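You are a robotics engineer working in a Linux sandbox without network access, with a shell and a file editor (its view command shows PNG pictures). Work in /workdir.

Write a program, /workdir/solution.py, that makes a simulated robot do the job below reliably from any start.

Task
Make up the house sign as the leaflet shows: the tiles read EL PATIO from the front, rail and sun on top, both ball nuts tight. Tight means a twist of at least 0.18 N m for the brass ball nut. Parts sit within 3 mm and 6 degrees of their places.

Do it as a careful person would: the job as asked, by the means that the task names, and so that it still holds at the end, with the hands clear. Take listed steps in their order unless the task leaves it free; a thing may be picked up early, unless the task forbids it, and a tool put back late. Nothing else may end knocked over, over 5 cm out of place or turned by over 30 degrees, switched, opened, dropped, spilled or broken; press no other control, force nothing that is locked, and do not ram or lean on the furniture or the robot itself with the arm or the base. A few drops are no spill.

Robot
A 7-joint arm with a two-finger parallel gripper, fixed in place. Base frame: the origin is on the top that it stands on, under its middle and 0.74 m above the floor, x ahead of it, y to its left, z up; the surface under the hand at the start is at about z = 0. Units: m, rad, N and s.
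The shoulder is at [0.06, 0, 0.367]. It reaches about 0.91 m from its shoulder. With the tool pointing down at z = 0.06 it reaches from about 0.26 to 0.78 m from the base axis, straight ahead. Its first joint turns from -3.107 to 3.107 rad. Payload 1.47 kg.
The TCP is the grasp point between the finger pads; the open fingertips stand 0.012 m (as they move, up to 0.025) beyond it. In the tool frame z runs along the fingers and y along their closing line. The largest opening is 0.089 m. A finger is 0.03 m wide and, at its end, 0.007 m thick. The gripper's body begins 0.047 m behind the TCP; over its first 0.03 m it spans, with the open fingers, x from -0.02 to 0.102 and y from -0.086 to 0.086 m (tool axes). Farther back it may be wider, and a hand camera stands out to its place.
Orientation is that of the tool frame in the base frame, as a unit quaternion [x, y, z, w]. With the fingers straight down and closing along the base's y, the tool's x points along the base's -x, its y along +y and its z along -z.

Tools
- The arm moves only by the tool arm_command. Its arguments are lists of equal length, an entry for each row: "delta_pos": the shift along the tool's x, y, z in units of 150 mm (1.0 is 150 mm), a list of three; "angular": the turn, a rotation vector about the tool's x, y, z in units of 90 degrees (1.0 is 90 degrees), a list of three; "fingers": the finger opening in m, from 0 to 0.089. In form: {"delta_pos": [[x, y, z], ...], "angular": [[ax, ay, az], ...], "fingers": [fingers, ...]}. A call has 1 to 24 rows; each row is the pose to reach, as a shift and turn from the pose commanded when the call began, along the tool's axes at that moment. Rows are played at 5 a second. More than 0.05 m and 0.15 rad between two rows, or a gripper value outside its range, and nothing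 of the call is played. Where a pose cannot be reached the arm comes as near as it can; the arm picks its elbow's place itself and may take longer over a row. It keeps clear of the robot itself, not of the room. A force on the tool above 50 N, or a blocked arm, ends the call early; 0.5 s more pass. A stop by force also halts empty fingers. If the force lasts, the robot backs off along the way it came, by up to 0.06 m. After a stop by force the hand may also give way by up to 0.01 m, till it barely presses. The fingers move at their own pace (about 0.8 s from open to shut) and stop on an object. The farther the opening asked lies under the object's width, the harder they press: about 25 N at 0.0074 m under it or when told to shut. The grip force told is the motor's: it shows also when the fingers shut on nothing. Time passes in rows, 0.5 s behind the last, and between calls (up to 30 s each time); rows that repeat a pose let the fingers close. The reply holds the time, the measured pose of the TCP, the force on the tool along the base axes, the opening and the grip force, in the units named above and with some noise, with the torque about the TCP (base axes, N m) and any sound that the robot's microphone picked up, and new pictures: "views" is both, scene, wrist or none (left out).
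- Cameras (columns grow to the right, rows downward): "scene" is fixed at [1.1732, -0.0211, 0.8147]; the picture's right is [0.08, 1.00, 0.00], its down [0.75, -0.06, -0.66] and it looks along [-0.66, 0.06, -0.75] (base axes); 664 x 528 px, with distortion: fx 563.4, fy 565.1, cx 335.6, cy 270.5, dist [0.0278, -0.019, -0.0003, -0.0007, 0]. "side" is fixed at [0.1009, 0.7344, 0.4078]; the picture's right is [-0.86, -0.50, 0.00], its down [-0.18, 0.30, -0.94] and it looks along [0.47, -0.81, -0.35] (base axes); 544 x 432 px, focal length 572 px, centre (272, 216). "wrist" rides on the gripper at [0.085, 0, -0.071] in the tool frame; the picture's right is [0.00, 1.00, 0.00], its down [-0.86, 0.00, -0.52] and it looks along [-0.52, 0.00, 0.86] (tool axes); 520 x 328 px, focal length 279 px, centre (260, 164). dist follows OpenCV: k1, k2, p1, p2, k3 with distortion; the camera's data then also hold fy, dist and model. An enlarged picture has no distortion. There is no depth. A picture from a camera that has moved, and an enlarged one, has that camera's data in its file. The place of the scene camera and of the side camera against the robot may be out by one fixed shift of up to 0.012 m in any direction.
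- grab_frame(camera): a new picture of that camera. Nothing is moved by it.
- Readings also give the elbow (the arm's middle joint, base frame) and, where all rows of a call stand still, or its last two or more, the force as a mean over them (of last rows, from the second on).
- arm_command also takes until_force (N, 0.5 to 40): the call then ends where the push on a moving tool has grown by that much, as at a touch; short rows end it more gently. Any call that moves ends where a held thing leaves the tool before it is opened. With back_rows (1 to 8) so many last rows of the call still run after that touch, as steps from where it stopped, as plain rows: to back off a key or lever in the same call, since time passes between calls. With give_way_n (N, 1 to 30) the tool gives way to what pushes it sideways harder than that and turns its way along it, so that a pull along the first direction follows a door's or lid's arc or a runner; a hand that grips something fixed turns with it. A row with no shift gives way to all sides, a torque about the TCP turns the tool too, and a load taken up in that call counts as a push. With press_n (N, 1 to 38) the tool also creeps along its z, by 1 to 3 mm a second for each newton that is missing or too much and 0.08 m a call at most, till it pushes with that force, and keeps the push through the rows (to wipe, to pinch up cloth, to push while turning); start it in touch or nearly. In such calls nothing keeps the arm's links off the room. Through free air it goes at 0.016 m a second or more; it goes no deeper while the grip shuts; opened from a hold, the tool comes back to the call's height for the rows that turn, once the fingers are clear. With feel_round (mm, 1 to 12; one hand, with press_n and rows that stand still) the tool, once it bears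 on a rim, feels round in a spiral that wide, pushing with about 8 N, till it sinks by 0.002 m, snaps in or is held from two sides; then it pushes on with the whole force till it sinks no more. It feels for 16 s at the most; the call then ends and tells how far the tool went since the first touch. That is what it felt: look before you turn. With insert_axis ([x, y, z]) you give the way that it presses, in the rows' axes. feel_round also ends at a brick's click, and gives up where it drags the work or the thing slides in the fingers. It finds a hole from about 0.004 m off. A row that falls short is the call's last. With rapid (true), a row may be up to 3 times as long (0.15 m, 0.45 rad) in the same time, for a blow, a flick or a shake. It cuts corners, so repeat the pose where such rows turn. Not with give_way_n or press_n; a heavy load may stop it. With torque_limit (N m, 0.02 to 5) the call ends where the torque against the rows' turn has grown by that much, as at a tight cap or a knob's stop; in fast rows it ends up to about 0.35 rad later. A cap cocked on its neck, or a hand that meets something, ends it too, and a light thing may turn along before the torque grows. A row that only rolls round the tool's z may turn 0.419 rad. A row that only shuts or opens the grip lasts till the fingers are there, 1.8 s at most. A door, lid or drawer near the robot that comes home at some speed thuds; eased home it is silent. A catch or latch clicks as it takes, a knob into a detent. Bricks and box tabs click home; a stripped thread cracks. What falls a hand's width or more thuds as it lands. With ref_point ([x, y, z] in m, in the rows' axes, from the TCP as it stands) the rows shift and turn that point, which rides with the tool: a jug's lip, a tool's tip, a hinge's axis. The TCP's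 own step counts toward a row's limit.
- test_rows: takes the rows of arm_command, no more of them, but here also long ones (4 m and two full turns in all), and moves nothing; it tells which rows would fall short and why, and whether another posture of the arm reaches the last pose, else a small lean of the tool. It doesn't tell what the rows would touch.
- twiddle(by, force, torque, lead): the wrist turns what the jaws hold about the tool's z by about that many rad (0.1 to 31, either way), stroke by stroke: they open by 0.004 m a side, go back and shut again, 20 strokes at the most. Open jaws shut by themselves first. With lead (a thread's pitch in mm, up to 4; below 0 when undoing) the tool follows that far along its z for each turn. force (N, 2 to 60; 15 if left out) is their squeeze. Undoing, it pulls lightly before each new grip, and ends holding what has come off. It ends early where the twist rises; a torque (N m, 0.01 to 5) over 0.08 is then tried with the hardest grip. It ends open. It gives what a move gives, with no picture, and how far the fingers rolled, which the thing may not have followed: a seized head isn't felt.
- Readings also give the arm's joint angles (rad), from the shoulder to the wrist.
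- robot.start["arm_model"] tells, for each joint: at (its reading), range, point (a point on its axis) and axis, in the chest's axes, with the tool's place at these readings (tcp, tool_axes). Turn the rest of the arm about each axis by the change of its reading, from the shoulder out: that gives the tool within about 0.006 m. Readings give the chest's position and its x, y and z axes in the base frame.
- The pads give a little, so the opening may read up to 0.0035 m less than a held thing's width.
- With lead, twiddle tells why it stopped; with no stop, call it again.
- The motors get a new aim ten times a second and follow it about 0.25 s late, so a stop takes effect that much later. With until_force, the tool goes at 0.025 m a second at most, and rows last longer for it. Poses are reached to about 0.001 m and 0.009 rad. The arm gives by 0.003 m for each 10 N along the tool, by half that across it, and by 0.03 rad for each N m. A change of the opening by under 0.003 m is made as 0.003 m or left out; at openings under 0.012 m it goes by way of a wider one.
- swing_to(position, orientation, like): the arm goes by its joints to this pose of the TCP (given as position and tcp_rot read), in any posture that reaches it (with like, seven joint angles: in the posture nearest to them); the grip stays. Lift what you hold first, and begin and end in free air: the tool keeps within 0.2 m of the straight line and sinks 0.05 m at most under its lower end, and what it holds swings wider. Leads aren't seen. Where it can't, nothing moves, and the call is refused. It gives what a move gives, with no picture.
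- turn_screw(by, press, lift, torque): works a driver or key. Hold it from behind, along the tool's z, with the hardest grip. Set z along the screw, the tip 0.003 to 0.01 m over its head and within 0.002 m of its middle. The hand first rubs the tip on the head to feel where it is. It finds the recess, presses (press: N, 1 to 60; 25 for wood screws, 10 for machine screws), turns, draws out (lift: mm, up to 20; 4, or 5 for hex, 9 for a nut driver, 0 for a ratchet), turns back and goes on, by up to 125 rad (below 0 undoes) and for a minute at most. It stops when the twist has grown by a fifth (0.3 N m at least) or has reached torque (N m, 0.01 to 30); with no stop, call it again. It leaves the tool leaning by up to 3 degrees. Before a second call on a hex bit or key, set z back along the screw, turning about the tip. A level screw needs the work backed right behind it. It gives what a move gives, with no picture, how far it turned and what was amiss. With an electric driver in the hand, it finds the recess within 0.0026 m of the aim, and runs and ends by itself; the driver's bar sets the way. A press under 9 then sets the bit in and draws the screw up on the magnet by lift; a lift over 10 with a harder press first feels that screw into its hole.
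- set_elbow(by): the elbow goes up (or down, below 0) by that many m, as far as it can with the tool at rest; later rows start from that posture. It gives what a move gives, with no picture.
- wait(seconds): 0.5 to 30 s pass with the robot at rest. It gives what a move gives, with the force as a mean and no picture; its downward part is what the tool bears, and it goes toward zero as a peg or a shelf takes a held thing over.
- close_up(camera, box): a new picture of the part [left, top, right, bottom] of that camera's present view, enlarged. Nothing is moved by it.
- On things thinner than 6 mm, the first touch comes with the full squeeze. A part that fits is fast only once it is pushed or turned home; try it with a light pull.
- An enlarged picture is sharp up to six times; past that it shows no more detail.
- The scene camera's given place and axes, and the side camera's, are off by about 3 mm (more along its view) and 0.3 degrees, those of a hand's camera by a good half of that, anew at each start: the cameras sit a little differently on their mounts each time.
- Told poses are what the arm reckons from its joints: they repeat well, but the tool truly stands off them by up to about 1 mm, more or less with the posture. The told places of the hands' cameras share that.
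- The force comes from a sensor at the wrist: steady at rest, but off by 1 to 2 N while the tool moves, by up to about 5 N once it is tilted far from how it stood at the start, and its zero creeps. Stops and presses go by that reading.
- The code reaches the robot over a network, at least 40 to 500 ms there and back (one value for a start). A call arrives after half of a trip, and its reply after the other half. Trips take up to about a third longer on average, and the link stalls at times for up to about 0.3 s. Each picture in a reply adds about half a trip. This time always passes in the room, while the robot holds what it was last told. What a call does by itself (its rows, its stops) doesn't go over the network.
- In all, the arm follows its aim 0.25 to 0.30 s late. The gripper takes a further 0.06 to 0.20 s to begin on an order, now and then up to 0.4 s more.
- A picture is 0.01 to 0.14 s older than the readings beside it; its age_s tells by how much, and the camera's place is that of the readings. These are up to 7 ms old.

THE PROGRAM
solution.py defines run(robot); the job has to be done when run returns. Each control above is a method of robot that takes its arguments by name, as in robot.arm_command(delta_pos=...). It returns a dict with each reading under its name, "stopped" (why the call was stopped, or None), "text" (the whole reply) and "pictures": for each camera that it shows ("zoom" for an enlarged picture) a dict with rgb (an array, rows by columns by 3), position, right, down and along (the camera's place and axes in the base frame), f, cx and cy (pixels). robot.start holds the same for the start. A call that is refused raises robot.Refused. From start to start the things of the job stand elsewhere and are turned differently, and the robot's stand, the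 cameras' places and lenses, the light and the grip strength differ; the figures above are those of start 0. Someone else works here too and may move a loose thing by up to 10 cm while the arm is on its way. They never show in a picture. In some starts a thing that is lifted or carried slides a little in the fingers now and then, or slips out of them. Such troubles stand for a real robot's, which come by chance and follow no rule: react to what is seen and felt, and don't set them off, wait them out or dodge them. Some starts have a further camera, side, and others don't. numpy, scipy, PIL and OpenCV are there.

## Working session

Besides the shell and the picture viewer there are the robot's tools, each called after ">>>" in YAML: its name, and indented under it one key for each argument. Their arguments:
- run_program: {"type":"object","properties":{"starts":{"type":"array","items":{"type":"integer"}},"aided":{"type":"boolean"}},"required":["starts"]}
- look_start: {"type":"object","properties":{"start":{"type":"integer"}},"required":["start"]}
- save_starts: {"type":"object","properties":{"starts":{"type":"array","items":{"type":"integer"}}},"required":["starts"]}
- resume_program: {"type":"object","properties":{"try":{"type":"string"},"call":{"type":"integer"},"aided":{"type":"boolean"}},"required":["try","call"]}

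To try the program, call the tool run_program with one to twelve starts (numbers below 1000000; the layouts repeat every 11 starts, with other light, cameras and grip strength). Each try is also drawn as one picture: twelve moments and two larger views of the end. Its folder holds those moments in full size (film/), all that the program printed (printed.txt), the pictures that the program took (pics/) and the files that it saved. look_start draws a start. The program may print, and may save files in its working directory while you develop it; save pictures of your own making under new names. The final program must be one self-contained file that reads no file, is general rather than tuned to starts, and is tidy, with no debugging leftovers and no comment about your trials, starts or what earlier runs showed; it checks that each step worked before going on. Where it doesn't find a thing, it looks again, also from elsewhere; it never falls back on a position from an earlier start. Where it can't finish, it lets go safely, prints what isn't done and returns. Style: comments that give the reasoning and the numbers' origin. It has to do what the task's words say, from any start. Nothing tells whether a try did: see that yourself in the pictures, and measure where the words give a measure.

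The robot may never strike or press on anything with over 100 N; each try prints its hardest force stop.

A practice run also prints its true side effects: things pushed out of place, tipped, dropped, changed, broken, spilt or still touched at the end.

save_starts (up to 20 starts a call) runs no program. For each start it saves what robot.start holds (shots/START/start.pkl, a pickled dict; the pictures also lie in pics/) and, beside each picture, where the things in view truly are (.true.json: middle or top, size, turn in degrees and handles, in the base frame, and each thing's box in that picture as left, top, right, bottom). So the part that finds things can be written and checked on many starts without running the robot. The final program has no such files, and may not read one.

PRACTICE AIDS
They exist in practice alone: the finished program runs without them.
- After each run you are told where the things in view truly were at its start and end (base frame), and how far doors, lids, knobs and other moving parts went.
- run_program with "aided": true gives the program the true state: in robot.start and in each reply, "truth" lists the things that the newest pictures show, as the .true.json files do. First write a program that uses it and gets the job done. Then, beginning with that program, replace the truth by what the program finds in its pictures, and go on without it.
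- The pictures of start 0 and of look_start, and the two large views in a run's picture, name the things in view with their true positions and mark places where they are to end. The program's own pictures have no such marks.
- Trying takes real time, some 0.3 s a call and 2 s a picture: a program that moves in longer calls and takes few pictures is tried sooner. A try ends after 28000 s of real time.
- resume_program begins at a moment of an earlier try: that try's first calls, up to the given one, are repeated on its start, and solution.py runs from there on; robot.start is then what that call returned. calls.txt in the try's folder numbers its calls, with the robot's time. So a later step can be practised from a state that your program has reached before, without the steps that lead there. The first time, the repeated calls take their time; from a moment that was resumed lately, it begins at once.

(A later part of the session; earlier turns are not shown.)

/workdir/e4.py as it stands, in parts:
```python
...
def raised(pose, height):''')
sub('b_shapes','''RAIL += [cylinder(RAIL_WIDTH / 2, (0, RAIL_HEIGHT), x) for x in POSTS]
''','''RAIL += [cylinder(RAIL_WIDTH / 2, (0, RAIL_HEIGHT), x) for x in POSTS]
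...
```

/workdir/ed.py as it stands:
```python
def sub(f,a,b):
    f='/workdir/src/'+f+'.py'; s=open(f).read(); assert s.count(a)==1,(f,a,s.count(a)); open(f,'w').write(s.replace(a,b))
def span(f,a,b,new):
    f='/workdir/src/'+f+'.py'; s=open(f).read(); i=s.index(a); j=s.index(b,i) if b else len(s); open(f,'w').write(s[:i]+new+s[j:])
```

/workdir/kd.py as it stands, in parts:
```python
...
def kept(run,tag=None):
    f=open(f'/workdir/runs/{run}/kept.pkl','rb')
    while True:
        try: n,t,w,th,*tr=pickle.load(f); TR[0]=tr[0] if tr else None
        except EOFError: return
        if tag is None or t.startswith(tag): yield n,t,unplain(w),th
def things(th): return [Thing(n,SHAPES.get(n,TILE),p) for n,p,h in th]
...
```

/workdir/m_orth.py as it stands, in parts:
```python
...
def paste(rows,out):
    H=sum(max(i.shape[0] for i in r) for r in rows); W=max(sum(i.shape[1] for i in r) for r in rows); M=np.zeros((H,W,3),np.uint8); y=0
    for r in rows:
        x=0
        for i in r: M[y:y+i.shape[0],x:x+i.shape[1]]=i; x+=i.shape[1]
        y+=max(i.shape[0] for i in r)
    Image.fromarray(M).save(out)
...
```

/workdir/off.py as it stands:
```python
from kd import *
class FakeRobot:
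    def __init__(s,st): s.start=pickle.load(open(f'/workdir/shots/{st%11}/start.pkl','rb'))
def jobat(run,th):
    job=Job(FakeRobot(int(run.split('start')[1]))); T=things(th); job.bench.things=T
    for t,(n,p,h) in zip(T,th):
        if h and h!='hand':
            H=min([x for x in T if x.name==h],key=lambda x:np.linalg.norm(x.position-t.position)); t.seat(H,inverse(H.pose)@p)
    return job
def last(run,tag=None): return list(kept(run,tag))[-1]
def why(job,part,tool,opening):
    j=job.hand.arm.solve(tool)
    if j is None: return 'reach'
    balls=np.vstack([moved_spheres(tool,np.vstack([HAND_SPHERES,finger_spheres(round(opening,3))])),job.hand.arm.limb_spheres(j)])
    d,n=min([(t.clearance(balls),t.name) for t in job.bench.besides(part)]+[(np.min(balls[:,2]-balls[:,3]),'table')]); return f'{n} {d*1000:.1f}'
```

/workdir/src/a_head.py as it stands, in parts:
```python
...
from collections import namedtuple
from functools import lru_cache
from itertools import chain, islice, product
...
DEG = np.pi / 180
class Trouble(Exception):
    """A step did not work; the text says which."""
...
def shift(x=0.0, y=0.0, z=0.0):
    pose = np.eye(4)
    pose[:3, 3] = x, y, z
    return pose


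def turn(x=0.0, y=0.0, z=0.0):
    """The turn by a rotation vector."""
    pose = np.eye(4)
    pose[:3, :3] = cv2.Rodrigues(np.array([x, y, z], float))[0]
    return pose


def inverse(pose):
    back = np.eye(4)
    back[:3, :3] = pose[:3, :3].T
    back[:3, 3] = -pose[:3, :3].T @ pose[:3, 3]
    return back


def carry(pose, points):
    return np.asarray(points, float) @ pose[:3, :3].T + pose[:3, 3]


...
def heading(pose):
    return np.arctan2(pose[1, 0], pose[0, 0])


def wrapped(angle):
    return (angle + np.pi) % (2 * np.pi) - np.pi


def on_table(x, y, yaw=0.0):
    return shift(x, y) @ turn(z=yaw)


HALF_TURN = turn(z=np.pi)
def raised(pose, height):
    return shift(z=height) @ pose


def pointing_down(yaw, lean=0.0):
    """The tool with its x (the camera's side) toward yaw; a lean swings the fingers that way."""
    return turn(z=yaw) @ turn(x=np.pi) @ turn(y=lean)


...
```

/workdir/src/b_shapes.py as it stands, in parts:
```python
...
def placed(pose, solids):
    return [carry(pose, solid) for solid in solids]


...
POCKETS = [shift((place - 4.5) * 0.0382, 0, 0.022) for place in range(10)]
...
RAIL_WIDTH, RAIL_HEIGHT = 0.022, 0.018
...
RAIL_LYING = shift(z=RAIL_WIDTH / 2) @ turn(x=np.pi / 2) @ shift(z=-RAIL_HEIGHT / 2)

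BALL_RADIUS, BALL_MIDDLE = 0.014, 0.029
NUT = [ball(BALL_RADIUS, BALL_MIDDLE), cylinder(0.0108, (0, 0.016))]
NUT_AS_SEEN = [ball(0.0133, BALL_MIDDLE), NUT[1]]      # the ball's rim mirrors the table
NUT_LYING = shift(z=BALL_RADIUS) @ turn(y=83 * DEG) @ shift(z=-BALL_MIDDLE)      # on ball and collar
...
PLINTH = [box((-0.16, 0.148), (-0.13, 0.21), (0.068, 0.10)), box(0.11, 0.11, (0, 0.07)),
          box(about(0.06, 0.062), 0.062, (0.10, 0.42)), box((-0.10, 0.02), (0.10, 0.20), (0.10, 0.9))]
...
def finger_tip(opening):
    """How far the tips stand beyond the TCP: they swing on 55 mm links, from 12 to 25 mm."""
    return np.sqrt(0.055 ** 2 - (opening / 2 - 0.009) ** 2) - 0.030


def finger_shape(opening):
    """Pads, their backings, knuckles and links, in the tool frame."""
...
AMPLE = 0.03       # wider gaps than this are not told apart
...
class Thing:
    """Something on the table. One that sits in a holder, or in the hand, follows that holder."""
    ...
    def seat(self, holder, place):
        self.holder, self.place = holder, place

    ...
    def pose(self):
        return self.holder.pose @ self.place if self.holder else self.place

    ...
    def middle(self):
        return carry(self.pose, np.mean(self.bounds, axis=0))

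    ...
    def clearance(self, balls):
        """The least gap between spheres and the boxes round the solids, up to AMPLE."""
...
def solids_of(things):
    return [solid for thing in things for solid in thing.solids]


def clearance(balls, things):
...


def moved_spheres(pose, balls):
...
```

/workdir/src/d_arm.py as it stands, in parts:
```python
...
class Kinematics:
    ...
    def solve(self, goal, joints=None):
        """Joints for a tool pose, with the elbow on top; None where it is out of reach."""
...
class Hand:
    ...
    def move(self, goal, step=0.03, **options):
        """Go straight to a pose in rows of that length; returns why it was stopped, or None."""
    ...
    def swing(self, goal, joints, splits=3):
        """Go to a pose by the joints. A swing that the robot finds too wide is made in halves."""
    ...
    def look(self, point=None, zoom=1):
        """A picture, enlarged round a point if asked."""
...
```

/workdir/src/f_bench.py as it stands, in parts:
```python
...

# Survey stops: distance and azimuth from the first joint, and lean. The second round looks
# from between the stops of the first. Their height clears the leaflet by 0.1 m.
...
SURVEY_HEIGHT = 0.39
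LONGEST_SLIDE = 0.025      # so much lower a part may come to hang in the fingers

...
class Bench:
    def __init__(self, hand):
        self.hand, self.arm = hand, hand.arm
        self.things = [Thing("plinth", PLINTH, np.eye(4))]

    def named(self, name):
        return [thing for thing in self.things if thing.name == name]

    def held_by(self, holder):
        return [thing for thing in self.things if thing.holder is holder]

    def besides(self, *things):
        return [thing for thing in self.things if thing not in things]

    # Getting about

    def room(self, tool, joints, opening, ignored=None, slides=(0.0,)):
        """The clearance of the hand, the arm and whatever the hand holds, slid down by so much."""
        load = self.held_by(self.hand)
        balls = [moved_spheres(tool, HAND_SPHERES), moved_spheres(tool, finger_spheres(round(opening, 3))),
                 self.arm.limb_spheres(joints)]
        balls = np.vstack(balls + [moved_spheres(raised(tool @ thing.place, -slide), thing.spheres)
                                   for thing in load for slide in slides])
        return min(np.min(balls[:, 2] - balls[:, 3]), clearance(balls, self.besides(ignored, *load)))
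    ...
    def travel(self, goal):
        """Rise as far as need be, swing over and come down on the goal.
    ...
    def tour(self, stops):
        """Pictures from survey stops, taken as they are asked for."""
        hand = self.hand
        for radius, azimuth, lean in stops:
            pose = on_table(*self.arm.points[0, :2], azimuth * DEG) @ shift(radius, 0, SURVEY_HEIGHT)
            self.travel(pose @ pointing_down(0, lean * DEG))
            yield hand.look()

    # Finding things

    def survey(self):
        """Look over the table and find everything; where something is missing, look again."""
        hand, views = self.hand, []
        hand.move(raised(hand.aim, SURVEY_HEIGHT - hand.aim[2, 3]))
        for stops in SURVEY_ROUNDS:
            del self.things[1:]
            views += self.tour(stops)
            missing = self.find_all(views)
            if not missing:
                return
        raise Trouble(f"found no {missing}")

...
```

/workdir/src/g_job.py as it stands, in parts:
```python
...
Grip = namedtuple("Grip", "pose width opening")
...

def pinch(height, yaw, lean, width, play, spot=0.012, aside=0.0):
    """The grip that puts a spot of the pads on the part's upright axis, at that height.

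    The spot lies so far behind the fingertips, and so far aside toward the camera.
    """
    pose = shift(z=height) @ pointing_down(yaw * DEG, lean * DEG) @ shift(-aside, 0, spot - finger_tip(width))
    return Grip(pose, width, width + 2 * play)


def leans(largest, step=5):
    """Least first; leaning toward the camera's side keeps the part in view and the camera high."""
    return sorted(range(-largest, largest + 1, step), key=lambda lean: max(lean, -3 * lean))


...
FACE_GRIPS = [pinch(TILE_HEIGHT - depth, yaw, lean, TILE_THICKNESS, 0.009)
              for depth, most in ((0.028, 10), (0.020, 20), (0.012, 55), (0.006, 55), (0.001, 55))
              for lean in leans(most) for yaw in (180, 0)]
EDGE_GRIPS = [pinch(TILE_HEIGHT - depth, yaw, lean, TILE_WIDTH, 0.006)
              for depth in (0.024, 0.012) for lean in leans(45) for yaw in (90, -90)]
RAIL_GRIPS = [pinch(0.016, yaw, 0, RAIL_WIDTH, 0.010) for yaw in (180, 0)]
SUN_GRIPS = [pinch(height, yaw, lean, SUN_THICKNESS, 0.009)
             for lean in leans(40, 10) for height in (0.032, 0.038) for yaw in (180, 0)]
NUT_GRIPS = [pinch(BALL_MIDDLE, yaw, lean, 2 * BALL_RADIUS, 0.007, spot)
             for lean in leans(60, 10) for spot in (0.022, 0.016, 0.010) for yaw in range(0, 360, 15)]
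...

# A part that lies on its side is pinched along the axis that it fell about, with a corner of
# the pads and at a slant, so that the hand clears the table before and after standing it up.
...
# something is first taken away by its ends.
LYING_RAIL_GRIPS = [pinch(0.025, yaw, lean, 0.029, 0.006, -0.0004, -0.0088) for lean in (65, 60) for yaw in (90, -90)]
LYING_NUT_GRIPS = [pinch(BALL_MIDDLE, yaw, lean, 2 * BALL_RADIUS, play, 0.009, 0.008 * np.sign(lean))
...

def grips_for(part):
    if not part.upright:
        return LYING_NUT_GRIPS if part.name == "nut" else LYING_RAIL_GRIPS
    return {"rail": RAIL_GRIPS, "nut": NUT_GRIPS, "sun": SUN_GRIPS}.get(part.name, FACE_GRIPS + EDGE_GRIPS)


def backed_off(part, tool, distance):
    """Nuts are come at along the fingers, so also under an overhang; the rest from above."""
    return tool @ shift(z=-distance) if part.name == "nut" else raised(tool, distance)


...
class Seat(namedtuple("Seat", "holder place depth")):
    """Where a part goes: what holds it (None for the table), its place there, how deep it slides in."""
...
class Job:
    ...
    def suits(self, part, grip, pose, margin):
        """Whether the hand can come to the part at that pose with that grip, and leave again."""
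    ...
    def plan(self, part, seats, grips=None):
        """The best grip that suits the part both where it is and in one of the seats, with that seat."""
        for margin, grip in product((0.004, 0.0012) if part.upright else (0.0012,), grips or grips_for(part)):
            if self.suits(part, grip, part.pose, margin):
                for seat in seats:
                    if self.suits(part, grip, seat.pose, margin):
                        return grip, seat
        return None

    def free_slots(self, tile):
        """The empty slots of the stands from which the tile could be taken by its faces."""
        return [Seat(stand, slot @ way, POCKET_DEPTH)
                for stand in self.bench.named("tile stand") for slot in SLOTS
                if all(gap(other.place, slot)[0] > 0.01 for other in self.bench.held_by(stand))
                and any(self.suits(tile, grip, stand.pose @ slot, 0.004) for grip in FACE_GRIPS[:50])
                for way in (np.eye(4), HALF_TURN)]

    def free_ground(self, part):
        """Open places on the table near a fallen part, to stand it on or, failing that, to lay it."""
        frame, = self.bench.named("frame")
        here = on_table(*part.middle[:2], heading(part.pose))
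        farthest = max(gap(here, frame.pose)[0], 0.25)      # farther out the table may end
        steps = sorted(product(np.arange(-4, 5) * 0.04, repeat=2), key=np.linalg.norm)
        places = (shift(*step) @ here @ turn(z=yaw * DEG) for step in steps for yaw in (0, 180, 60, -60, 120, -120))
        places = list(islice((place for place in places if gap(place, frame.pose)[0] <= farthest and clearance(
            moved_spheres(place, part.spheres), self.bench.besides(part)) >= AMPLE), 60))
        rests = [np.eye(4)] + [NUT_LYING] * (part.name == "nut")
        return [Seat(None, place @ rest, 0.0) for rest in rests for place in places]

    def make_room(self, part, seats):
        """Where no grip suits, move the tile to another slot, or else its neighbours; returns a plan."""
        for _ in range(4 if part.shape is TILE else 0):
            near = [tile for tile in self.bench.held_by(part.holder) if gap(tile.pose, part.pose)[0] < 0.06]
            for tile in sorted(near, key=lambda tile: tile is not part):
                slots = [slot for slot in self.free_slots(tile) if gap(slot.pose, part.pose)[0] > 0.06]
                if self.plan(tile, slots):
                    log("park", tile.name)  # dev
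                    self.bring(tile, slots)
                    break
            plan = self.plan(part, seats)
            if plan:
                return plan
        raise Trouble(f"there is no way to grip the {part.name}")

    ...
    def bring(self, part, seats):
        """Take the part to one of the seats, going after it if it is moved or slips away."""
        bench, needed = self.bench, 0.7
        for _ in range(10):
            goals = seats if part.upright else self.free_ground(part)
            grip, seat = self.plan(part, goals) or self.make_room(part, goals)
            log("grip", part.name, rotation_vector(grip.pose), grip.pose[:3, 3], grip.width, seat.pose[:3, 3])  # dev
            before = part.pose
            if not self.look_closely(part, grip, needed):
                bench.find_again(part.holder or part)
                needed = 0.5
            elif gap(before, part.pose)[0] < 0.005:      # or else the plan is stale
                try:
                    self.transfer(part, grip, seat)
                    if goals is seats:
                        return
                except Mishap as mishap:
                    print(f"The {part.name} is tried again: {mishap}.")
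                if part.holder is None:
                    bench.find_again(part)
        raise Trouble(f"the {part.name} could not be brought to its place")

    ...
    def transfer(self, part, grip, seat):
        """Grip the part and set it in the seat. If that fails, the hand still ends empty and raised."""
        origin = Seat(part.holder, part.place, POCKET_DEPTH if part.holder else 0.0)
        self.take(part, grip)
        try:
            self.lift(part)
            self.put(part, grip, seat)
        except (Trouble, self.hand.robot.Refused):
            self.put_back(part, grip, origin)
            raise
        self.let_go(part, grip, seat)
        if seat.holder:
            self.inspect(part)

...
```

```bash
cd /workdir && for r in runs/01[0-4]* runs/00[5-9]*; do [ -f $r/log.txt ] && grep -m2 -E '^  \[[12]\]' $r/log.txt | sed -E 's/ F \[[^]]*\] M \[[^]]*\] o [0-9.]*//' | awk -v r=${r#runs/} 'NR==1{printf "%s %s", r, $0} NR==2{print "  ->", $2, $3}'; done | sed 's/\[1\] arm_c//' | sort -t_ -k2 -u | cut -c1-150 | awk '{ if ($0 ~ /q \[-?1\./) print }'; ls start0/pics
```

```text
010_start11    t1.0 n1  [0.4089, 0.0684, 0.3899] q [1.456, -0.829, -0.901, 2.224, -0.614, 1.522, -2.361]   -> swing t4.7
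010_start13    t0.8 n1  [0.3677, 0.0566, 0.3895] q [1.244, -0.86, -0.737, 2.342, -0.538, 1.524, -2.402]   -> swing t4.3
010_start15    t1.0 n1  [0.4584, -0.0637, 0.3904] q [-1.674, -0.846, 1.077, 2.066, 0.721, 1.567, 2.351]   -> swing t4.8
010_start19    t1.0 n2  [0.4308, -0.1693, 0.3904] q [-1.04, -0.286, 0.541, 2.11, 0.152, 1.281, 2.58]   -> swing t4.7
011_start22    t1.0 n2  [0.4548, -0.0847, 0.3899] q [-1.733, -0.855, 1.079, 2.066, 0.728, 1.573, 2.295]   -> swing t4.8
011_start23    t0.8 n1  [0.376, 0.1228, 0.39] q [1.194, -0.621, -0.637, 2.293, -0.36, 1.384, -2.419]   -> swing t4.4
011_start24    t0.9 n1  [0.3962, -0.0285, 0.3902] q [-1.354, -0.916, 0.864, 2.264, 0.648, 1.58, 2.412]   -> swing t4.5
011_start25    t1.5 n4  [0.4606, -0.0441, 0.39] q [-1.618, -0.845, 1.075, 2.07, 0.717, 1.564, 2.403]   -> swing t5.2
011_start27    t1.1 n2  [0.4563, -0.0779, 0.3904] q [-1.71, -0.848, 1.077, 2.066, 0.723, 1.569, 2.316]   -> swing t4.7
011_start28    t1.4 n4  [0.4588, 0.0588, 0.3906] q [1.471, -0.634, -1.033, 2.093, -0.541, 1.429, -2.522]   -> swing t5.0
011_start29    t1.1 n2  [0.4386, -0.1492, 0.3912] q [-1.03, -0.298, 0.576, 2.11, 0.168, 1.285, 2.62]   -> swing t4.9
011_start30    t1.0 n2  [0.4461, 0.1425, 0.3897] q [1.679, -0.581, -1.059, 2.072, -0.506, 1.403, -2.347]   -> swing t4.5
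011_start31    t1.3 n3  [0.4558, -0.0807, 0.3904] q [-1.756, -0.897, 1.077, 2.061, 0.761, 1.604, 2.274]   -> swing t5.0
011_start32    t1.2 n3  [0.4529, -0.0952, 0.3906] q [-1.785, -0.887, 1.077, 2.059, 0.752, 1.597, 2.246]   -> swing t5.0
014_start33    t1.2 n3  [0.4588, -0.0571, 0.39] q [-1.67, -0.869, 1.073, 2.068, 0.738, 1.581, 2.356] 014_start34   [1] arm_c t1.2 n2  [0.4048, 0.3474,
013_start33    t1.2 n3  [0.4592, -0.0568, 0.3901] q [-1.672, -0.869, 1.075, 2.066, 0.74, 1.583, 2.354]   -> swing t4.8
011_start37    t0.8 n1  [0.3584, 0.0184, 0.3896] q [1.203, -0.977, -0.744, 2.367, -0.597, 1.599, -2.433]   -> swing t4.3
014_start38    t1.2 n3  [0.4611, 0.0348, 0.3896] q [1.44, -0.665, -1.044, 2.094, -0.569, 1.445, -2.559]   -> swing t4.9
013_start38    t1.2 n3  [0.4612, 0.0345, 0.3898] q [1.44, -0.665, -1.044, 2.093, -0.569, 1.445, -2.559]   -> swing t4.8
013_start39    t1.3 n3  [0.4582, 0.0613, 0.3909] q [1.487, -0.642, -1.037, 2.091, -0.548, 1.435, -2.506]   -> swing t5.0
013_start41    t1.1 n2  [0.4188, 0.1219, 0.3901] q [1.243, -0.494, -0.752, 2.187, -0.333, 1.339, -2.506]   -> swing t4.9
013_start43    t1.2 n3  [0.4619, 0.0821, 0.3902] q [1.56, -0.621, -1.066, 2.07, -0.541, 1.428, -2.471]   -> swing t4.8
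014_start43    t1.2 n3  [0.4621, 0.0815, 0.3899] q [1.559, -0.623, -1.068, 2.07, -0.543, 1.426, -2.471]   -> swing t4.8
013_start48    t1.4 n3  [0.4078, -0.187, 0.3906] q [-1.124, -0.339, 0.548, 2.147, 0.18, 1.292, 2.489]   -> swing t5.0
013_start49    t1.1 n2  [0.423, 0.0132, 0.3903] q [1.368, -0.86, -0.939, 2.196, -0.654, 1.548, -2.485]   -> swing t4.8
000_scene.json
000_scene.png
000_side.json
000_side.png
000_wrist.json
000_wrist.png
```

```bash
cd /workdir && python3 - <<'E'
from PIL import Image
import glob
fs=sorted(glob.glob('runs/013_start33/film/*'))[:3]; print(fs)
fs=['shots/6/pics/'+f for f in sorted(__import__('os').listdir('shots/6/pics')) if f.endswith('png')]+['shots/10/pics/'+f for f in sorted(__import__('os').listdir('shots/10/pics')) if f.endswith('png')]
print(fs)
fs=[f for f in fs if 'wrist' not in f]
ims=[Image.open(f).convert('RGB') for f in fs]
W=sum(i.width for i in ims); o=Image.new('RGB',(W,528)); x=0
for i in ims: o.paste(i,(x,0)); x+=i.width
o.resize((int(W*0.7),370)).save('pics/m1.png')
E
```

```text
['runs/013_start33/film/00_0s.png', 'runs/013_start33/film/01_30s.png', 'runs/013_start33/film/02_56s.png']
['shots/6/pics/000_scene.png', 'shots/6/pics/000_side.png', 'shots/6/pics/000_wrist.png', 'shots/10/pics/000_scene.png', 'shots/10/pics/000_side.png', 'shots/10/pics/000_wrist.png']
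```

View /workdir/pics/m1.png

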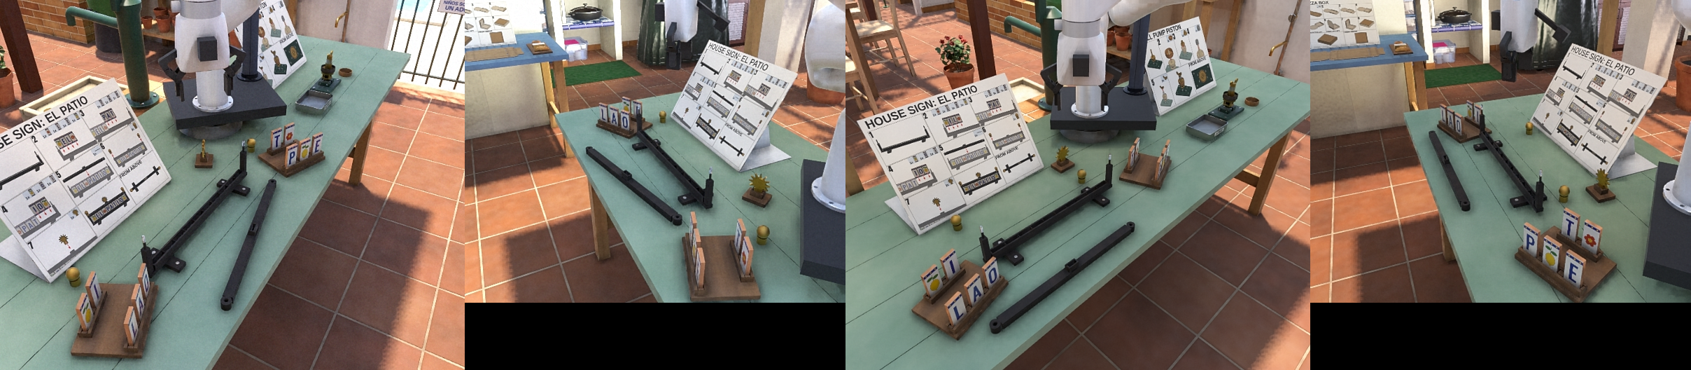

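```bash
cd /workdir && python3 - <<'E'
from ed import *
span('f_bench','# Survey stops: distance','LONGEST_SLIDE','''# Survey stops: distance and azimuth from the shoulder, and lean. The second round looks
# from between the stops of the first. Their height clears the leaflet by 0.1 m.
SURVEY_HEIGHT = 0.39
SURVEY_ROUNDS = [
    [on_table(0.06, 0, azimuth * DEG) @ shift(radius, 0, SURVEY_HEIGHT) @ pointing_down(0, lean * DEG)
     for radius, azimuth, lean in stops]
    for stops in ([(0.36, 45, 22), (0.38, 8, 22), (0.40, -30, 22), (0.64, -38, 31), (0.66, -8, 31), (0.52, 20, 22)],
                  [(0.48, 62, 10), (0.30, 25, 10), (0.30, -12, 10), (0.50, -55, 10), (0.62, -22, 10), (0.62, 4, 10)])]
''')
span('f_bench','        hand = self.hand\n        for radius, azimuth, lean in stops:','    # Finding things','''        for stop in stops:
            self.travel(stop)
            yield self.hand.look()

''')
sub('f_bench','''        hand.move(raised(hand.aim, SURVEY_HEIGHT - hand.aim[2, 3]))
        for stops''','''        hand.move(raised(hand.aim, SURVEY_HEIGHT - hand.aim[2, 3]))
        # The elbow may start far to one side. That swing is left to the robot, in one piece.
        for stop in SURVEY_ROUNDS[0]:
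            with suppress(Trouble):
                hand.swing(stop, self.arm.solve(stop), splits=0)
                break
        for stops''')
sub('a_head','from functools','from contextlib import suppress\nfrom functools')
span('g_job','    def free_ground','    def make_room','''    def free_ground(self, part):
        """Open places on the table, nearest first, where a fallen part can be stood up.

        The table ends soon beyond the parts, so none lies farther out from the frame than
        the part does now, and the long rail stays in the line in which it lies.
        """
        frame, = self.bench.named("frame")
        here = on_table(*part.middle[:2], heading(part.pose))
        farthest = np.maximum(np.abs(carry(inverse(frame.pose), here[:3, 3])), [0.2, 0.1, 0]) + 0.001
        yaws, rests = ((0, 180), RAIL_SET_UP) if part.name == "rail" else (range(0, 360, 60), [np.eye(4), NUT_LYING])
        steps = sorted(product(np.arange(-6, 7) * 0.03, repeat=2), key=np.linalg.norm)
        places = (shift(*step) @ here @ turn(z=yaw * DEG) for step in steps for yaw in yaws)
        places = list(islice((
            place for place in places if np.all(np.abs(carry(inverse(frame.pose), place[:3, 3])) < farthest)
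            and clearance(moved_spheres(place, part.spheres), self.bench.besides(part)) >= AMPLE), 40))
        return [Seat(None, place @ rest, 0.0) for rest in rests for place in places]

''')
sub('b_shapes','''
BALL_RADIUS''','''# On its edge, the rail rights itself from up to 42 degrees, where its middle is over that edge.
RAIL_SET_UP = [shift(y=-RAIL_WIDTH / 2) @ turn(x=tilt * DEG) @ shift(y=RAIL_WIDTH / 2) for tilt in (0, 15, 30)]

BALL_RADIUS''')
E
cat > t_lie.py <<'E'
from off import *
import time,sys
R='013_start33 013_start34 013_start35 013_start36 013_start48 013_start38 013_start39 013_start40 013_start41 013_start42 013_start43'.split()
for run in R:
    K=[k for k in kept(run,'face')]; job=jobat(run,K[-1][3]); b=job.bench; tiles=b.named('tile'); frame,=b.named('frame'); rail,=b.named('rail')
    for t,p in zip(tiles,POCKETS): t.seat(frame,p)
    p0=rail.pose; out=[]
    for way in (np.eye(4),HALF_TURN):
        rail.place=p0@way@shift(y=-0.02)@RAIL_LYING; t0=time.time()
        p=job.plan(rail,job.free_ground(rail))
        if p is None: out.append('NONE '+str([why(job,rail,rail.pose@g.pose,g.opening) for g in LYING_RAIL_GRIPS])); continue
        g,s=p; out.append(f"g{[i for i,x in enumerate(LYING_RAIL_GRIPS) if x is g]} tilt {np.arccos(min(1,s.pose[2,2]))/DEG:.0f} move {((inverse(frame.pose)@s.pose)[:2,3]*1000).round()} turn {wrapped(heading(s.pose)-heading(rail.pose))/DEG:.0f} {time.time()-t0:.1f}s")
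    print(run[9:],p0[:2,3].round(2),((inverse(frame.pose)@p0)[:2,3]*1000).round(),round(heading(p0)/DEG),' | '.join(out),flush=True)
E
python3 t_lie.py
```

```text
33 [0.51 0.16] [ 134. -123.] 134 g[1] tilt 15 move [ 134. -150.] turn 0 0.3s | NONE ['reach', 'reach', 'reach', 'reach']
34 [0.61 0.12] [ -18. -166.] 139 g[1] tilt 15 move [ -16. -193.] turn 0 0.5s | NONE ['reach', 'tile -17.8', 'reach', 'tile -18.7']
35 [0.63 0.06] [  30. -140.] 140 g[1] tilt 15 move [  32. -168.] turn 0 0.5s | NONE ['reach', 'tile -14.3', 'reach', 'tile -14.0']
36 [0.56 0.13] [  78. -143.] 130 g[1] tilt 15 move [  76. -170.] turn 0 0.5s | NONE ['reach', 'reach', 'reach', 'reach']
48 [0.55 0.05] [  21. -125.] 133 g[1] tilt 0 move [ 105. -109.] turn -180 0.4s | NONE ['reach', 'tile -6.8', 'reach', 'tile -10.6']
38 [0.55 0.05] [  78. -131.] 131 g[1] tilt 15 move [  75. -158.] turn 0 0.3s | NONE ['reach', 'tile -11.8', 'reach', 'reach']
39 [ 0.56 -0.03] [  13. -130.] 148 g[1] tilt 0 move [  -2. -136.] turn -180 0.2s | NONE ['reach', 'tile -11.8', 'reach', 'tile -10.6']
40 [0.58 0.03] [ -10. -131.] 123 g[1] tilt 15 move [ -16. -158.] turn 0 0.4s | NONE ['reach', 'tile -11.8', 'reach', 'reach']
41 [ 0.57 -0.08] [ -32. -147.] 134 g[1] tilt 0 move [  10. -131.] turn -180 0.2s | NONE ['reach', 'tile -11.5', 'reach', 'tile -13.6']
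42 [0.58 0.06] [  66. -151.] 141 g[1] tilt 15 move [  69. -178.] turn 0 0.5s | NONE ['reach', 'tile -15.6', 'reach', 'tile -13.7']
43 [ 0.68 -0.05] [ -83. -150.] 134 NONE ['reach', 'reach', 'reach', 'reach'] | NONE ['reach', 'tile -14.2', 'reach', 'tile -13.7']
```

```bash
cd /workdir && cat > t_g.py <<'E'
from off import *
# geometry of candidate lying-rail grips: pad overlap on the socket's end face and clearances
def geo(g):
    tip=finger_tip(g.width); pad=carry(g.pose,[[-0.015,0,tip],[0.015,0,tip],[0.015,0,tip-0.04],[-0.015,0,tip-0.04]])[:,1:]*1000
    face=np.array([[-7.6,18],[7.6,18],[7.6,32],[-7.6,32]],np.float32)
    a,poly=cv2.intersectConvexConvex(pad.astype(np.float32),face)
    F=np.vstack(placed(g.pose,finger_shape(g.width)+finger_shape(g.opening)))
    return f'area {a:.0f} centre {poly.reshape(-1,2).mean(0).round(1)} over bar {pad[:,1].min()-18:.1f} over table {carry(RAIL_LYING,F)[:,2].min()*1000:.1f}'
for g in LYING_RAIL_GRIPS[1::2]: print(geo(g))
for lean in (45,50,55,60,65,75,90):
    for h,y in ((0.0203,-0.0088),):
        # corner of the pad placed 2.3 mm over the bar and so that the other corner is 2.2 mm over the table
        yc=-0.0088+0.030*np.cos(lean*DEG); 
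        p=shift(0,min(yc,0.02),h)@pointing_down(-90*DEG,lean*DEG)@shift(0.015,0,-finger_tip(0.029))
        print(lean,geo(Grip(p,0.029,0.041)))
E
python3 t_g.py
```

```text
area 89 centre [ 3.8 26.3] over bar 1.5 over table 1.3
area 88 centre [ 3.8 26.5] over bar 1.8 over table -0.6
45 area 24 centre [ 5.3 29.7] over bar 2.3 over table 2.2
50 area 29 centre [ 5.3 29.2] over bar 2.3 over table 2.2
55 area 39 centre [ 5.1 28.5] over bar 2.3 over table 2.2
60 area 55 centre [ 5.2 26.4] over bar 2.3 over table 2.2
65 area 72 centre [ 4.4 26.6] over bar 2.3 over table 2.2
75 area 109 centre [ 2.5 26.7] over bar 2.3 over table 2.2
90 area 178 centre [ 0.  26.2] over bar 2.3 over table 2.2
```

```bash
cd /workdir && python3 - <<'E'
from ed import *
span('g_job','def pinch(','def leans','''def pinch(height, yaw, lean, width, play, spot=0.012, aside=0.0, axes=np.eye(4)):
    """The grip that puts a spot of the pads at that height on the part's axis, or on that of other axes.

    The spot lies so far behind the fingertips, and so far aside toward the camera.
    """
    pose = shift(z=height) @ pointing_down(yaw * DEG, lean * DEG) @ shift(-aside, 0, spot - finger_tip(width))
    return Grip(axes @ pose, width, width + 2 * play)


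''')
span('g_job','LYING_RAIL_GRIPS =','def grips_for','''LYING_RAIL_GRIPS = [pinch(0.020, -90 * side, lean * side, 0.029, 0.006, 0.0, -0.015 * side,
                          shift(y=0.030 * np.cos(lean * DEG) - 0.009))
                    for lean in (65, 75, 90) for side in (1, -1)]
LYING_NUT_GRIPS = [pinch(BALL_MIDDLE, yaw, lean, 2 * BALL_RADIUS, play, 0.009, 0.008 * np.sign(lean))
                   for play in (0.007, 0.004) for lean in (60, 50, 70, -40) for yaw in (180, 0)]
LYING_NUT_GRIPS += [pinch(0.012, yaw, lean, 0.043, 0.005, 0.009, -0.008 * np.sign(lean),
                          inverse(NUT_LYING) @ shift(-0.0075))
                    for lean in leans(40, 20) for yaw in (90, -90)]


''')
E
sed -i 's/for g in LYING_RAIL_GRIPS\[1::2\]/for g in LYING_RAIL_GRIPS/' t_g.py; python3 t_g.py | head -6; sed -i 's/for way in (np.eye(4),HALF_TURN):/for way,d in product((np.eye(4),HALF_TURN),(0.02,0.04)):/; s/shift(y=-0.02)/shift(y=-d)/' t_lie.py; python3 t_lie.py
```

```text
area 77 centre [ 4.2 26.5] over bar 2.0 over table 2.0
area 77 centre [ 4.2 26.5] over bar 2.0 over table 2.0
area 115 centre [ 2.4 26.6] over bar 2.0 over table 2.0
area 115 centre [ 2.4 26.6] over bar 2.0 over table 2.0
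area 182 centre [ 0. 26.] over bar 2.0 over table 2.0
area 182 centre [ 0. 26.] over bar 2.0 over table 2.0
33 [0.51 0.16] [ 134. -123.] 134 g[0] tilt 15 move [ 134. -150.] turn -180 0.3s | g[0] tilt 15 move [ 134. -170.] turn 0 0.4s | NONE ['reach', 'tile -12.3', 'tile -2.0', 'tile -10.6', 'tile -16.1', 'table 2.9'] | NONE ['reach', 'tile -15.1', 'frame -3.6', 'tile -5.2', 'frame -2.4', 'frame -2.4']
34 [0.61 0.12] [ -18. -166.] 139 g[0] tilt 15 move [ -16. -193.] turn 0 0.4s | g[2] tilt 30 move [ -15. -214.] turn 0 0.9s | g[1] tilt 30 move [ -21. -138.] turn 0 0.8s | g[3] tilt 30 move [ -22. -118.] turn 0 0.5s
35 [0.63 0.06] [  30. -140.] 140 g[0] tilt 15 move [  32. -168.] turn 0 0.5s | g[2] tilt 30 move [  34. -189.] turn 0 0.8s | NONE ['tile -13.9', 'tile -14.0', 'tile -13.7', 'tile 1.1', 'tile -17.3', 'table 2.9'] | NONE ['tile -6.0', 'tile -10.7', 'tile -1.8', 'tile -10.6', 'tile -14.4', 'table 2.9']
36 [0.56 0.13] [  78. -143.] 130 g[0] tilt 15 move [  76. -170.] turn 0 0.5s | g[0] tilt 15 move [  74. -190.] turn 0 0.5s | g[3] tilt 30 move [  80. -114.] turn 0 0.4s | NONE ['reach', 'tile -13.0', 'tile -2.0', 'tile -10.6', 'tile -16.8', 'table 2.9']
48 [0.55 0.05] [  21. -125.] 133 g[0] tilt 0 move [ 105. -109.] turn -180 0.4s | g[0] tilt 15 move [  19. -172.] turn 0 0.4s | NONE ['tile -6.3', 'tile -14.0', 'tile -2.0', 'tile -10.6', 'tile -17.3', 'table 2.9'] | g[4] tilt 30 move [ 44. -97.] turn 0 0.3s
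38 [0.55 0.05] [  78. -131.] 131 g[0] tilt 15 move [  75. -158.] turn 0 0.3s | g[0] tilt 15 move [  74. -178.] turn 0 0.4s | NONE ['tile -11.1', 'tile -18.3', 'tile -6.7', 'tile -7.7', 'tile -16.5', 'table 2.9'] | NONE ['tile -9.7', 'tile -9.7', 'tile 0.7', 'tile -9.1', 'tile -5.4', 'tile 1.7']
39 [ 0.56 -0.03] [  13. -130.] 148 g[0] tilt 0 move [  -2. -136.] turn -180 0.2s | g[0] tilt 0 move [  23. -134.] turn -180 0.2s | NONE ['tile -11.1', 'tile -18.7', 'tile -7.3', 'tile -6.5', 'tile -17.3', 'table 2.9'] | NONE ['tile -13.2', 'tile -13.2', 'tile 0.5', 'tile -10.3', 'tile -8.1', 'tile 1.7']
40 [0.58 0.03] [ -10. -131.] 123 g[0] tilt 15 move [ -16. -158.] turn 0 0.4s | g[0] tilt 15 move [ -20. -177.] turn 0 0.5s | NONE ['tile -11.1', 'tile -18.5', 'tile -7.1', 'tile -6.5', 'tile -17.3', 'table 2.9'] | NONE ['reach', 'tile -12.6', 'tile 0.5', 'tile -10.2', 'tile -7.8', 'tile 1.7']
41 [ 0.57 -0.08] [ -32. -147.] 134 g[0] tilt 0 move [  10. -131.] turn -180 0.2s | g[0] tilt 15 move [ -33. -194.] turn 0 0.4s | g[3] tilt 30 move [  11. -118.] turn 0 0.2s | NONE ['tile -8.6', 'tile -16.2', 'tile -2.7', 'tile -10.2', 'tile -17.3', 'table 2.9']
42 [0.58 0.06] [  66. -151.] 141 g[0] tilt 15 move [  69. -178.] turn 0 0.5s | g[0] tilt 15 move [  71. -198.] turn 0 0.5s | g[3] tilt 30 move [ -22. -123.] turn 0 0.3s | NONE ['tile -11.1', 'tile -17.7', 'tile -5.4', 'tile -7.3', 'tile -17.3', 'table 2.9']
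43 [ 0.68 -0.05] [ -83. -150.] 134 g[2] tilt 15 move [ 44. -91.] turn -180 0.8s | g[4] tilt 30 move [  44. -110.] turn -180 1.3s | g[3] tilt 30 move [  45. -121.] turn 0 0.2s | NONE ['tile -11.1', 'tile -18.6', 'tile -4.7', 'tile -8.5', 'tile -15.5', 'table 2.9']
```

```bash
cd /workdir && python3 - <<'E'
from ed import *
span('g_job','    def free_ground','    def make_room','''    def free_ground(self, part):
        """Open places on the table, the nearest first. The long rail stays in the line in which it lies."""
        here = on_table(*part.middle[:2], heading(part.pose))
        steps = sorted(product(np.arange(-8, 9) * 0.025, repeat=2), key=np.linalg.norm)
        places = (shift(*step) @ here @ turn(z=yaw * DEG)
                  for step in steps for yaw in range(0, 360, 180 if part.name == "rail" else 60))
        return list(islice((place for place in places if self.bench.is_table(place[:3, 3]) and clearance(
            moved_spheres(place, part.spheres), self.bench.besides(part)) >= AMPLE), 60))

    def rescue(self, part):
        """A plan for standing a fallen part up or, failing that, for laying it where that can be done."""
        lying, set_up, grips, spare_grips = FALLEN[part.name]
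        places = self.free_ground(part)
        plan = self.plan(part, [Seat(None, place @ rest, 0.0) for rest in set_up for place in places], grips)
        if plan is None:
            handy = [Seat(None, place @ lying, 0.0) for place in places if any(
                all(self.suits(part, grip, place @ rest, TIGHT) for rest in (lying, set_up[-1])) for grip in grips)]
            plan = self.plan(part, handy, spare_grips + grips)
        if plan is None:
            raise Trouble(f"there is no way to pick up the fallen {part.name}")
        return plan

''')
span('g_job','# A part that lies on its side','def backed_off','''GRIPS = {"rail": RAIL_GRIPS, "nut": NUT_GRIPS, "sun": SUN_GRIPS}

# A part that lies on its side is pinched along the axis that it fell about, with a corner of
# the pads and at a slant, so that the hand clears the table before and after standing it up.
# For the rail that is on the ends of the sun's socket, 2 mm clear of both bar and table.
LYING_RAIL_GRIPS = [pinch(0.020, -90 * side, lean * side, 0.029, 0.006, 0.0, -0.015 * side,
                          shift(y=0.030 * np.cos(lean * DEG) - 0.009))
                    for lean in (65, 75, 90) for side in (1, -1)]
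LYING_NUT_GRIPS = [pinch(BALL_MIDDLE, yaw, lean, 2 * BALL_RADIUS, play, 0.009, 0.008 * np.sign(lean))
                   for play in (0.007, 0.004) for lean in (60, 50, 70, -40) for yaw in (180, 0)]
# Where those have no room, it is first carried off by its top and its foot.
SPARE_RAIL_GRIPS = [pinch(0.012, yaw, 0, 0.032, 0.005, 0.009, axes=inverse(RAIL_LYING) @ shift(y=-0.007))
                    for yaw in (180, 0)]
SPARE_NUT_GRIPS = [pinch(0.012, yaw, lean, 0.043, 0.005, 0.009, -0.008 * np.sign(lean),
                         inverse(NUT_LYING) @ shift(-0.0075)) for lean in leans(40, 20) for yaw in (90, -90)]
# For each: how it lies, how it may be set up, and those two kinds of grip.
FALLEN = {"rail": (RAIL_LYING, RAIL_SET_UP, LYING_RAIL_GRIPS, SPARE_RAIL_GRIPS),
          "nut": (NUT_LYING, [np.eye(4)], LYING_NUT_GRIPS, SPARE_NUT_GRIPS)}
ROOMY, TIGHT = 0.004, 0.0012       # the hand's clearance: as wished for, and the arm's own error


''')
sub('g_job','''\n\nGRIPS = {''','''\nGRIPS = {''')
sub('g_job','''        for margin, grip in product((0.004, 0.0012) if part.upright else (0.0012,), grips or grips_for(part)):
''','''        grips = grips or GRIPS.get(part.name, FACE_GRIPS + EDGE_GRIPS)
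        for margin, grip in product((ROOMY, TIGHT) if part.upright else (TIGHT,), grips):
''')
sub('g_job','stand.pose @ slot, 0.004)','stand.pose @ slot, ROOMY)')
sub('g_job','''            goals = seats if part.upright else self.free_ground(part)
            grip, seat = self.plan(part, goals) or self.make_room(part, goals)
''','''            grip, seat = (self.plan(part, seats) or self.make_room(part, seats)) if part.upright else self.rescue(part)
''')
sub('g_job','if goals is seats:','if seat.holder:')
sub('f_bench','''        self.things = [Thing("plinth", PLINTH, np.eye(4))]
''','''        self.things = [Thing("plinth", PLINTH, np.eye(4))]
        self.first_places = []
''')
sub('f_bench','''    # Getting about
''','''    def is_table(self, point):
        """The table lies square to the frame, and reaches at least as far as things first stood."""
        frame, = self.named("frame")
        spots = carry(inverse(frame.pose), [point] + self.first_places)[:, :2]
        return np.all((spots[0] > spots[1:].min(axis=0)) & (spots[0] < spots[1:].max(axis=0)))

    # Getting about
''')
sub('f_bench','''            if not missing:
''','''            if not missing:
                self.first_places = [thing.position for thing in self.held_by(None)]
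''')
E
cat > t_lie.py <<'E'
from off import *
import time,sys
R='013_start33 013_start34 013_start35 013_start36 013_start48 013_start38 013_start39 013_start40 013_start41 013_start42 013_start43'.split()
for run in R:
    K=[k for k in kept(run,'face')]; job=jobat(run,K[-1][3]); b=job.bench; tiles=b.named('tile'); frame,=b.named('frame'); rail,=b.named('rail')
    b.first_places=[t.position for t in b.held_by(None)]
    for t,p in zip(tiles,POCKETS): t.seat(frame,p)
    p0=rail.pose; out=[]
    for way,d in product((np.eye(4),HALF_TURN),(0.02,0.04)):
        rail.place=p0@way@shift(y=-d)@RAIL_LYING; t0=time.time(); o=''
        try:
          while not rail.upright:
            g,s=job.rescue(rail); o+=f"g{[i for i,x in enumerate(LYING_RAIL_GRIPS+SPARE_RAIL_GRIPS) if x is g][0]} t{np.arccos(min(1,s.pose[2,2]))/DEG:.0f} {((inverse(frame.pose)@s.pose)[:2,3]*1000).round()} "; rail.place=s.pose
        except Trouble: o+='NONE '+str([why(job,rail,rail.pose@g.pose,g.opening) for g in SPARE_RAIL_GRIPS])
        out.append(o+f'{time.time()-t0:.0f}s')
    print(run[9:],((inverse(frame.pose)@p0)[:2,3]*1000).round(),' | '.join(out),flush=True)
E
python3 t_lie.py
```

```text
33 [ 134. -123.] NONE ['table 3.9', 'table 3.9']0s | g0 t15 [ 116. -117.] 0s | NONE ['table 3.9', 'table 3.9']0s | NONE ['frame -1.1', 'frame -1.1']0s
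34 [ -18. -166.] g0 t15 [ -16. -158.] 1s | g2 t30 [   3. -161.] 1s | g1 t30 [ -21. -138.] 2s | g3 t30 [ -22. -118.] 1s
35 [  30. -140.] g0 t15 [ 103. -132.] 1s | g2 t30 [  52. -133.] 1s | g6 t90 [  27. -104.] g0 t15 [  46. -102.] 5s | g6 t90 [  42. -102.] g0 t15 [ 132. -136.] 5s
36 [  78. -143.] g0 t15 [ 111. -134.] 1s | g0 t15 [  74. -119.] 1s | g3 t30 [  80. -114.] 1s | g6 t90 [ 100. -105.] g0 t15 [  99. -120.] 5s
48 [  21. -125.] g0 t0 [ 73. -99.] 0s | g0 t0 [  90. -101.] 0s | g6 t90 [  40. -106.] g0 t0 [  92. -105.] 3s | g4 t30 [ 40. -94.] 1s
38 [  78. -131.] g0 t15 [  76. -122.] 0s | g0 t0 [ 198. -125.] 0s | g6 t90 [  97. -130.] g3 t30 [  63. -113.] 1s | g6 t90 [  82. -110.] g0 t15 [  81. -126.] 1s
39 [  13. -130.] g0 t0 [  19. -121.] 0s | g0 t0 [   6. -123.] 0s | g6 t90 [  27. -131.] g3 t30 [-118. -114.] 2s | g6 t90 [-101. -129.] g3 t30 [-105. -112.] 2s
40 [ -10. -131.] g0 t30 [ 126. -123.] 0s | g0 t15 [  -2. -123.] 0s | g6 t90 [ 117. -131.] g3 t30 [ 121. -114.] 1s | g6 t90 [ 104. -129.] g3 t30 [ 107. -112.] 1s
41 [ -32. -147.] g0 t0 [   3. -139.] 0s | g0 t0 [  20. -141.] 0s | g3 t30 [ -13. -136.] 0s | g6 t90 [ -31. -144.] g3 t30 [ -30. -127.] 2s
42 [  66. -151.] g0 t15 [  34. -142.] 0s | g0 t15 [  54. -144.] 0s | g3 t30 [  46. -140.] 1s | g6 t90 [  27. -149.] g3 t30 [  25. -131.] 4s
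43 [ -83. -150.] g2 t15 [  58. -105.] 0s | g4 t30 [  40. -106.] 1s | g3 t30 [   6. -139.] 1s | g6 t90 [ -47. -129.] g0 t15 [  41. -127.] 2s
```

```bash
cd /workdir && python3 - <<'E'
from ed import *
span('f_bench','    def is_table','    # Getting about','''    def is_free(self, part, pose):
        """Whether the part would have ample room at that pose, and be safely on the table.

        The table lies square to the frame, and reaches at least as far as things first stood.
        """
        frame, = self.named("frame")
        used, wanted = (carry(inverse(frame.pose), np.vstack(solids))[:, :2]
                        for solids in (self.first_solids, placed(pose, part.shape)))
        return (np.all((wanted > used.min(axis=0)) & (wanted < used.max(axis=0)))
                and clearance(moved_spheres(pose, part.spheres), self.besides(part)) >= AMPLE)

''')
sub('f_bench','self.first_places = []','self.first_solids = []')
sub('f_bench','self.first_places = [thing.position for thing in self.held_by(None)]','self.first_solids = solids_of(self.things[1:])')
span('g_job','        steps = sorted(product(np.arange(-8, 9)','    def rescue','''        steps = sorted(product(np.arange(-10, 11) * 0.02, repeat=2), key=np.linalg.norm)
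        places = (shift(*step) @ here @ turn(z=yaw * DEG)
                  for step in steps for yaw in range(0, 360, 180 if part.name == "rail" else 60))
        return list(islice((place for place in places if self.bench.is_free(part, place)), 80))

''')
E
sed -i 's/b.first_places=.*/b.first_solids=solids_of(b.things[1:])/' t_lie.py; python3 t_lie.py
```

```text
33 [ 134. -123.] g0 t15 [ 134. -150.] 1s | g0 t15 [ 120. -156.] 1s | g6 t90 [ 135. -133.] g3 t30 [ 135. -116.] 4s | NONE ['frame -1.1', 'frame -1.1']2s
34 [ -18. -166.] g0 t15 [ -16. -165.] 1s | g2 t15 [ 42. -99.] 2s | g1 t30 [ -21. -138.] 2s | g3 t30 [ -22. -118.] 2s
35 [  30. -140.] g0 t15 [ 117. -139.] 1s | g2 t30 [  34. -129.] 1s | g6 t90 [  27. -104.] g0 t15 [  42. -106.] 6s | g6 t90 [ 39. -99.] g0 t15 [ 111. -129.] 8s
36 [  78. -143.] g0 t15 [  90. -127.] 1s | g0 t15 [ 103. -133.] 1s | g3 t30 [  80. -114.] 1s | g6 t90 [  97. -101.] g0 t15 [  95. -117.] 8s
48 [  21. -125.] g0 t0 [  91. -109.] 1s | g0 t0 [  90. -101.] 1s | g6 t90 [  36. -103.] g0 t0 [  78. -105.] 4s | g4 t30 [  9. -90.] 1s
38 [  78. -131.] g0 t15 [  76. -129.] 0s | g0 t15 [  74. -121.] 0s | g6 t90 [  94. -109.] g0 t15 [  93. -125.] 2s | g6 t90 [  95. -135.] g3 t30 [  96. -118.] 2s
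39 [  13. -130.] g0 t0 [  19. -129.] 0s | g0 t0 [  23. -120.] 0s | g6 t90 [-122. -110.] g0 t0 [  -5. -125.] 2s | g6 t90 [  19. -136.] g3 t30 [  15. -119.] 4s
40 [ -10. -131.] g0 t15 [  13. -129.] 1s | g0 t30 [  93. -122.] 0s | g6 t90 [ 125. -110.] g0 t15 [   8. -125.] 1s | g6 t90 [  12. -136.] g3 t30 [ -13. -119.] 2s
41 [ -32. -147.] g0 t0 [  10. -131.] 0s | g0 t0 [ -19. -123.] 0s | g3 t30 [ -17. -133.] 1s | g6 t90 [ -31. -137.] g3 t30 [ -16. -134.] 3s
42 [  66. -151.] g0 t15 [  69. -149.] 1s | g0 t15 [  43. -141.] 1s | g3 t30 [  21. -137.] 1s | g6 t90 [  76. -156.] g1 t30 [  18. -138.] 6s
43 [ -83. -150.] g2 t15 [ 172. -147.] 1s | g4 t30 [ 44. -96.] 1s | g3 t30 [ -12. -135.] 1s | g6 t90 [ -68. -154.] g1 t30 [ -40. -136.] 4s
```

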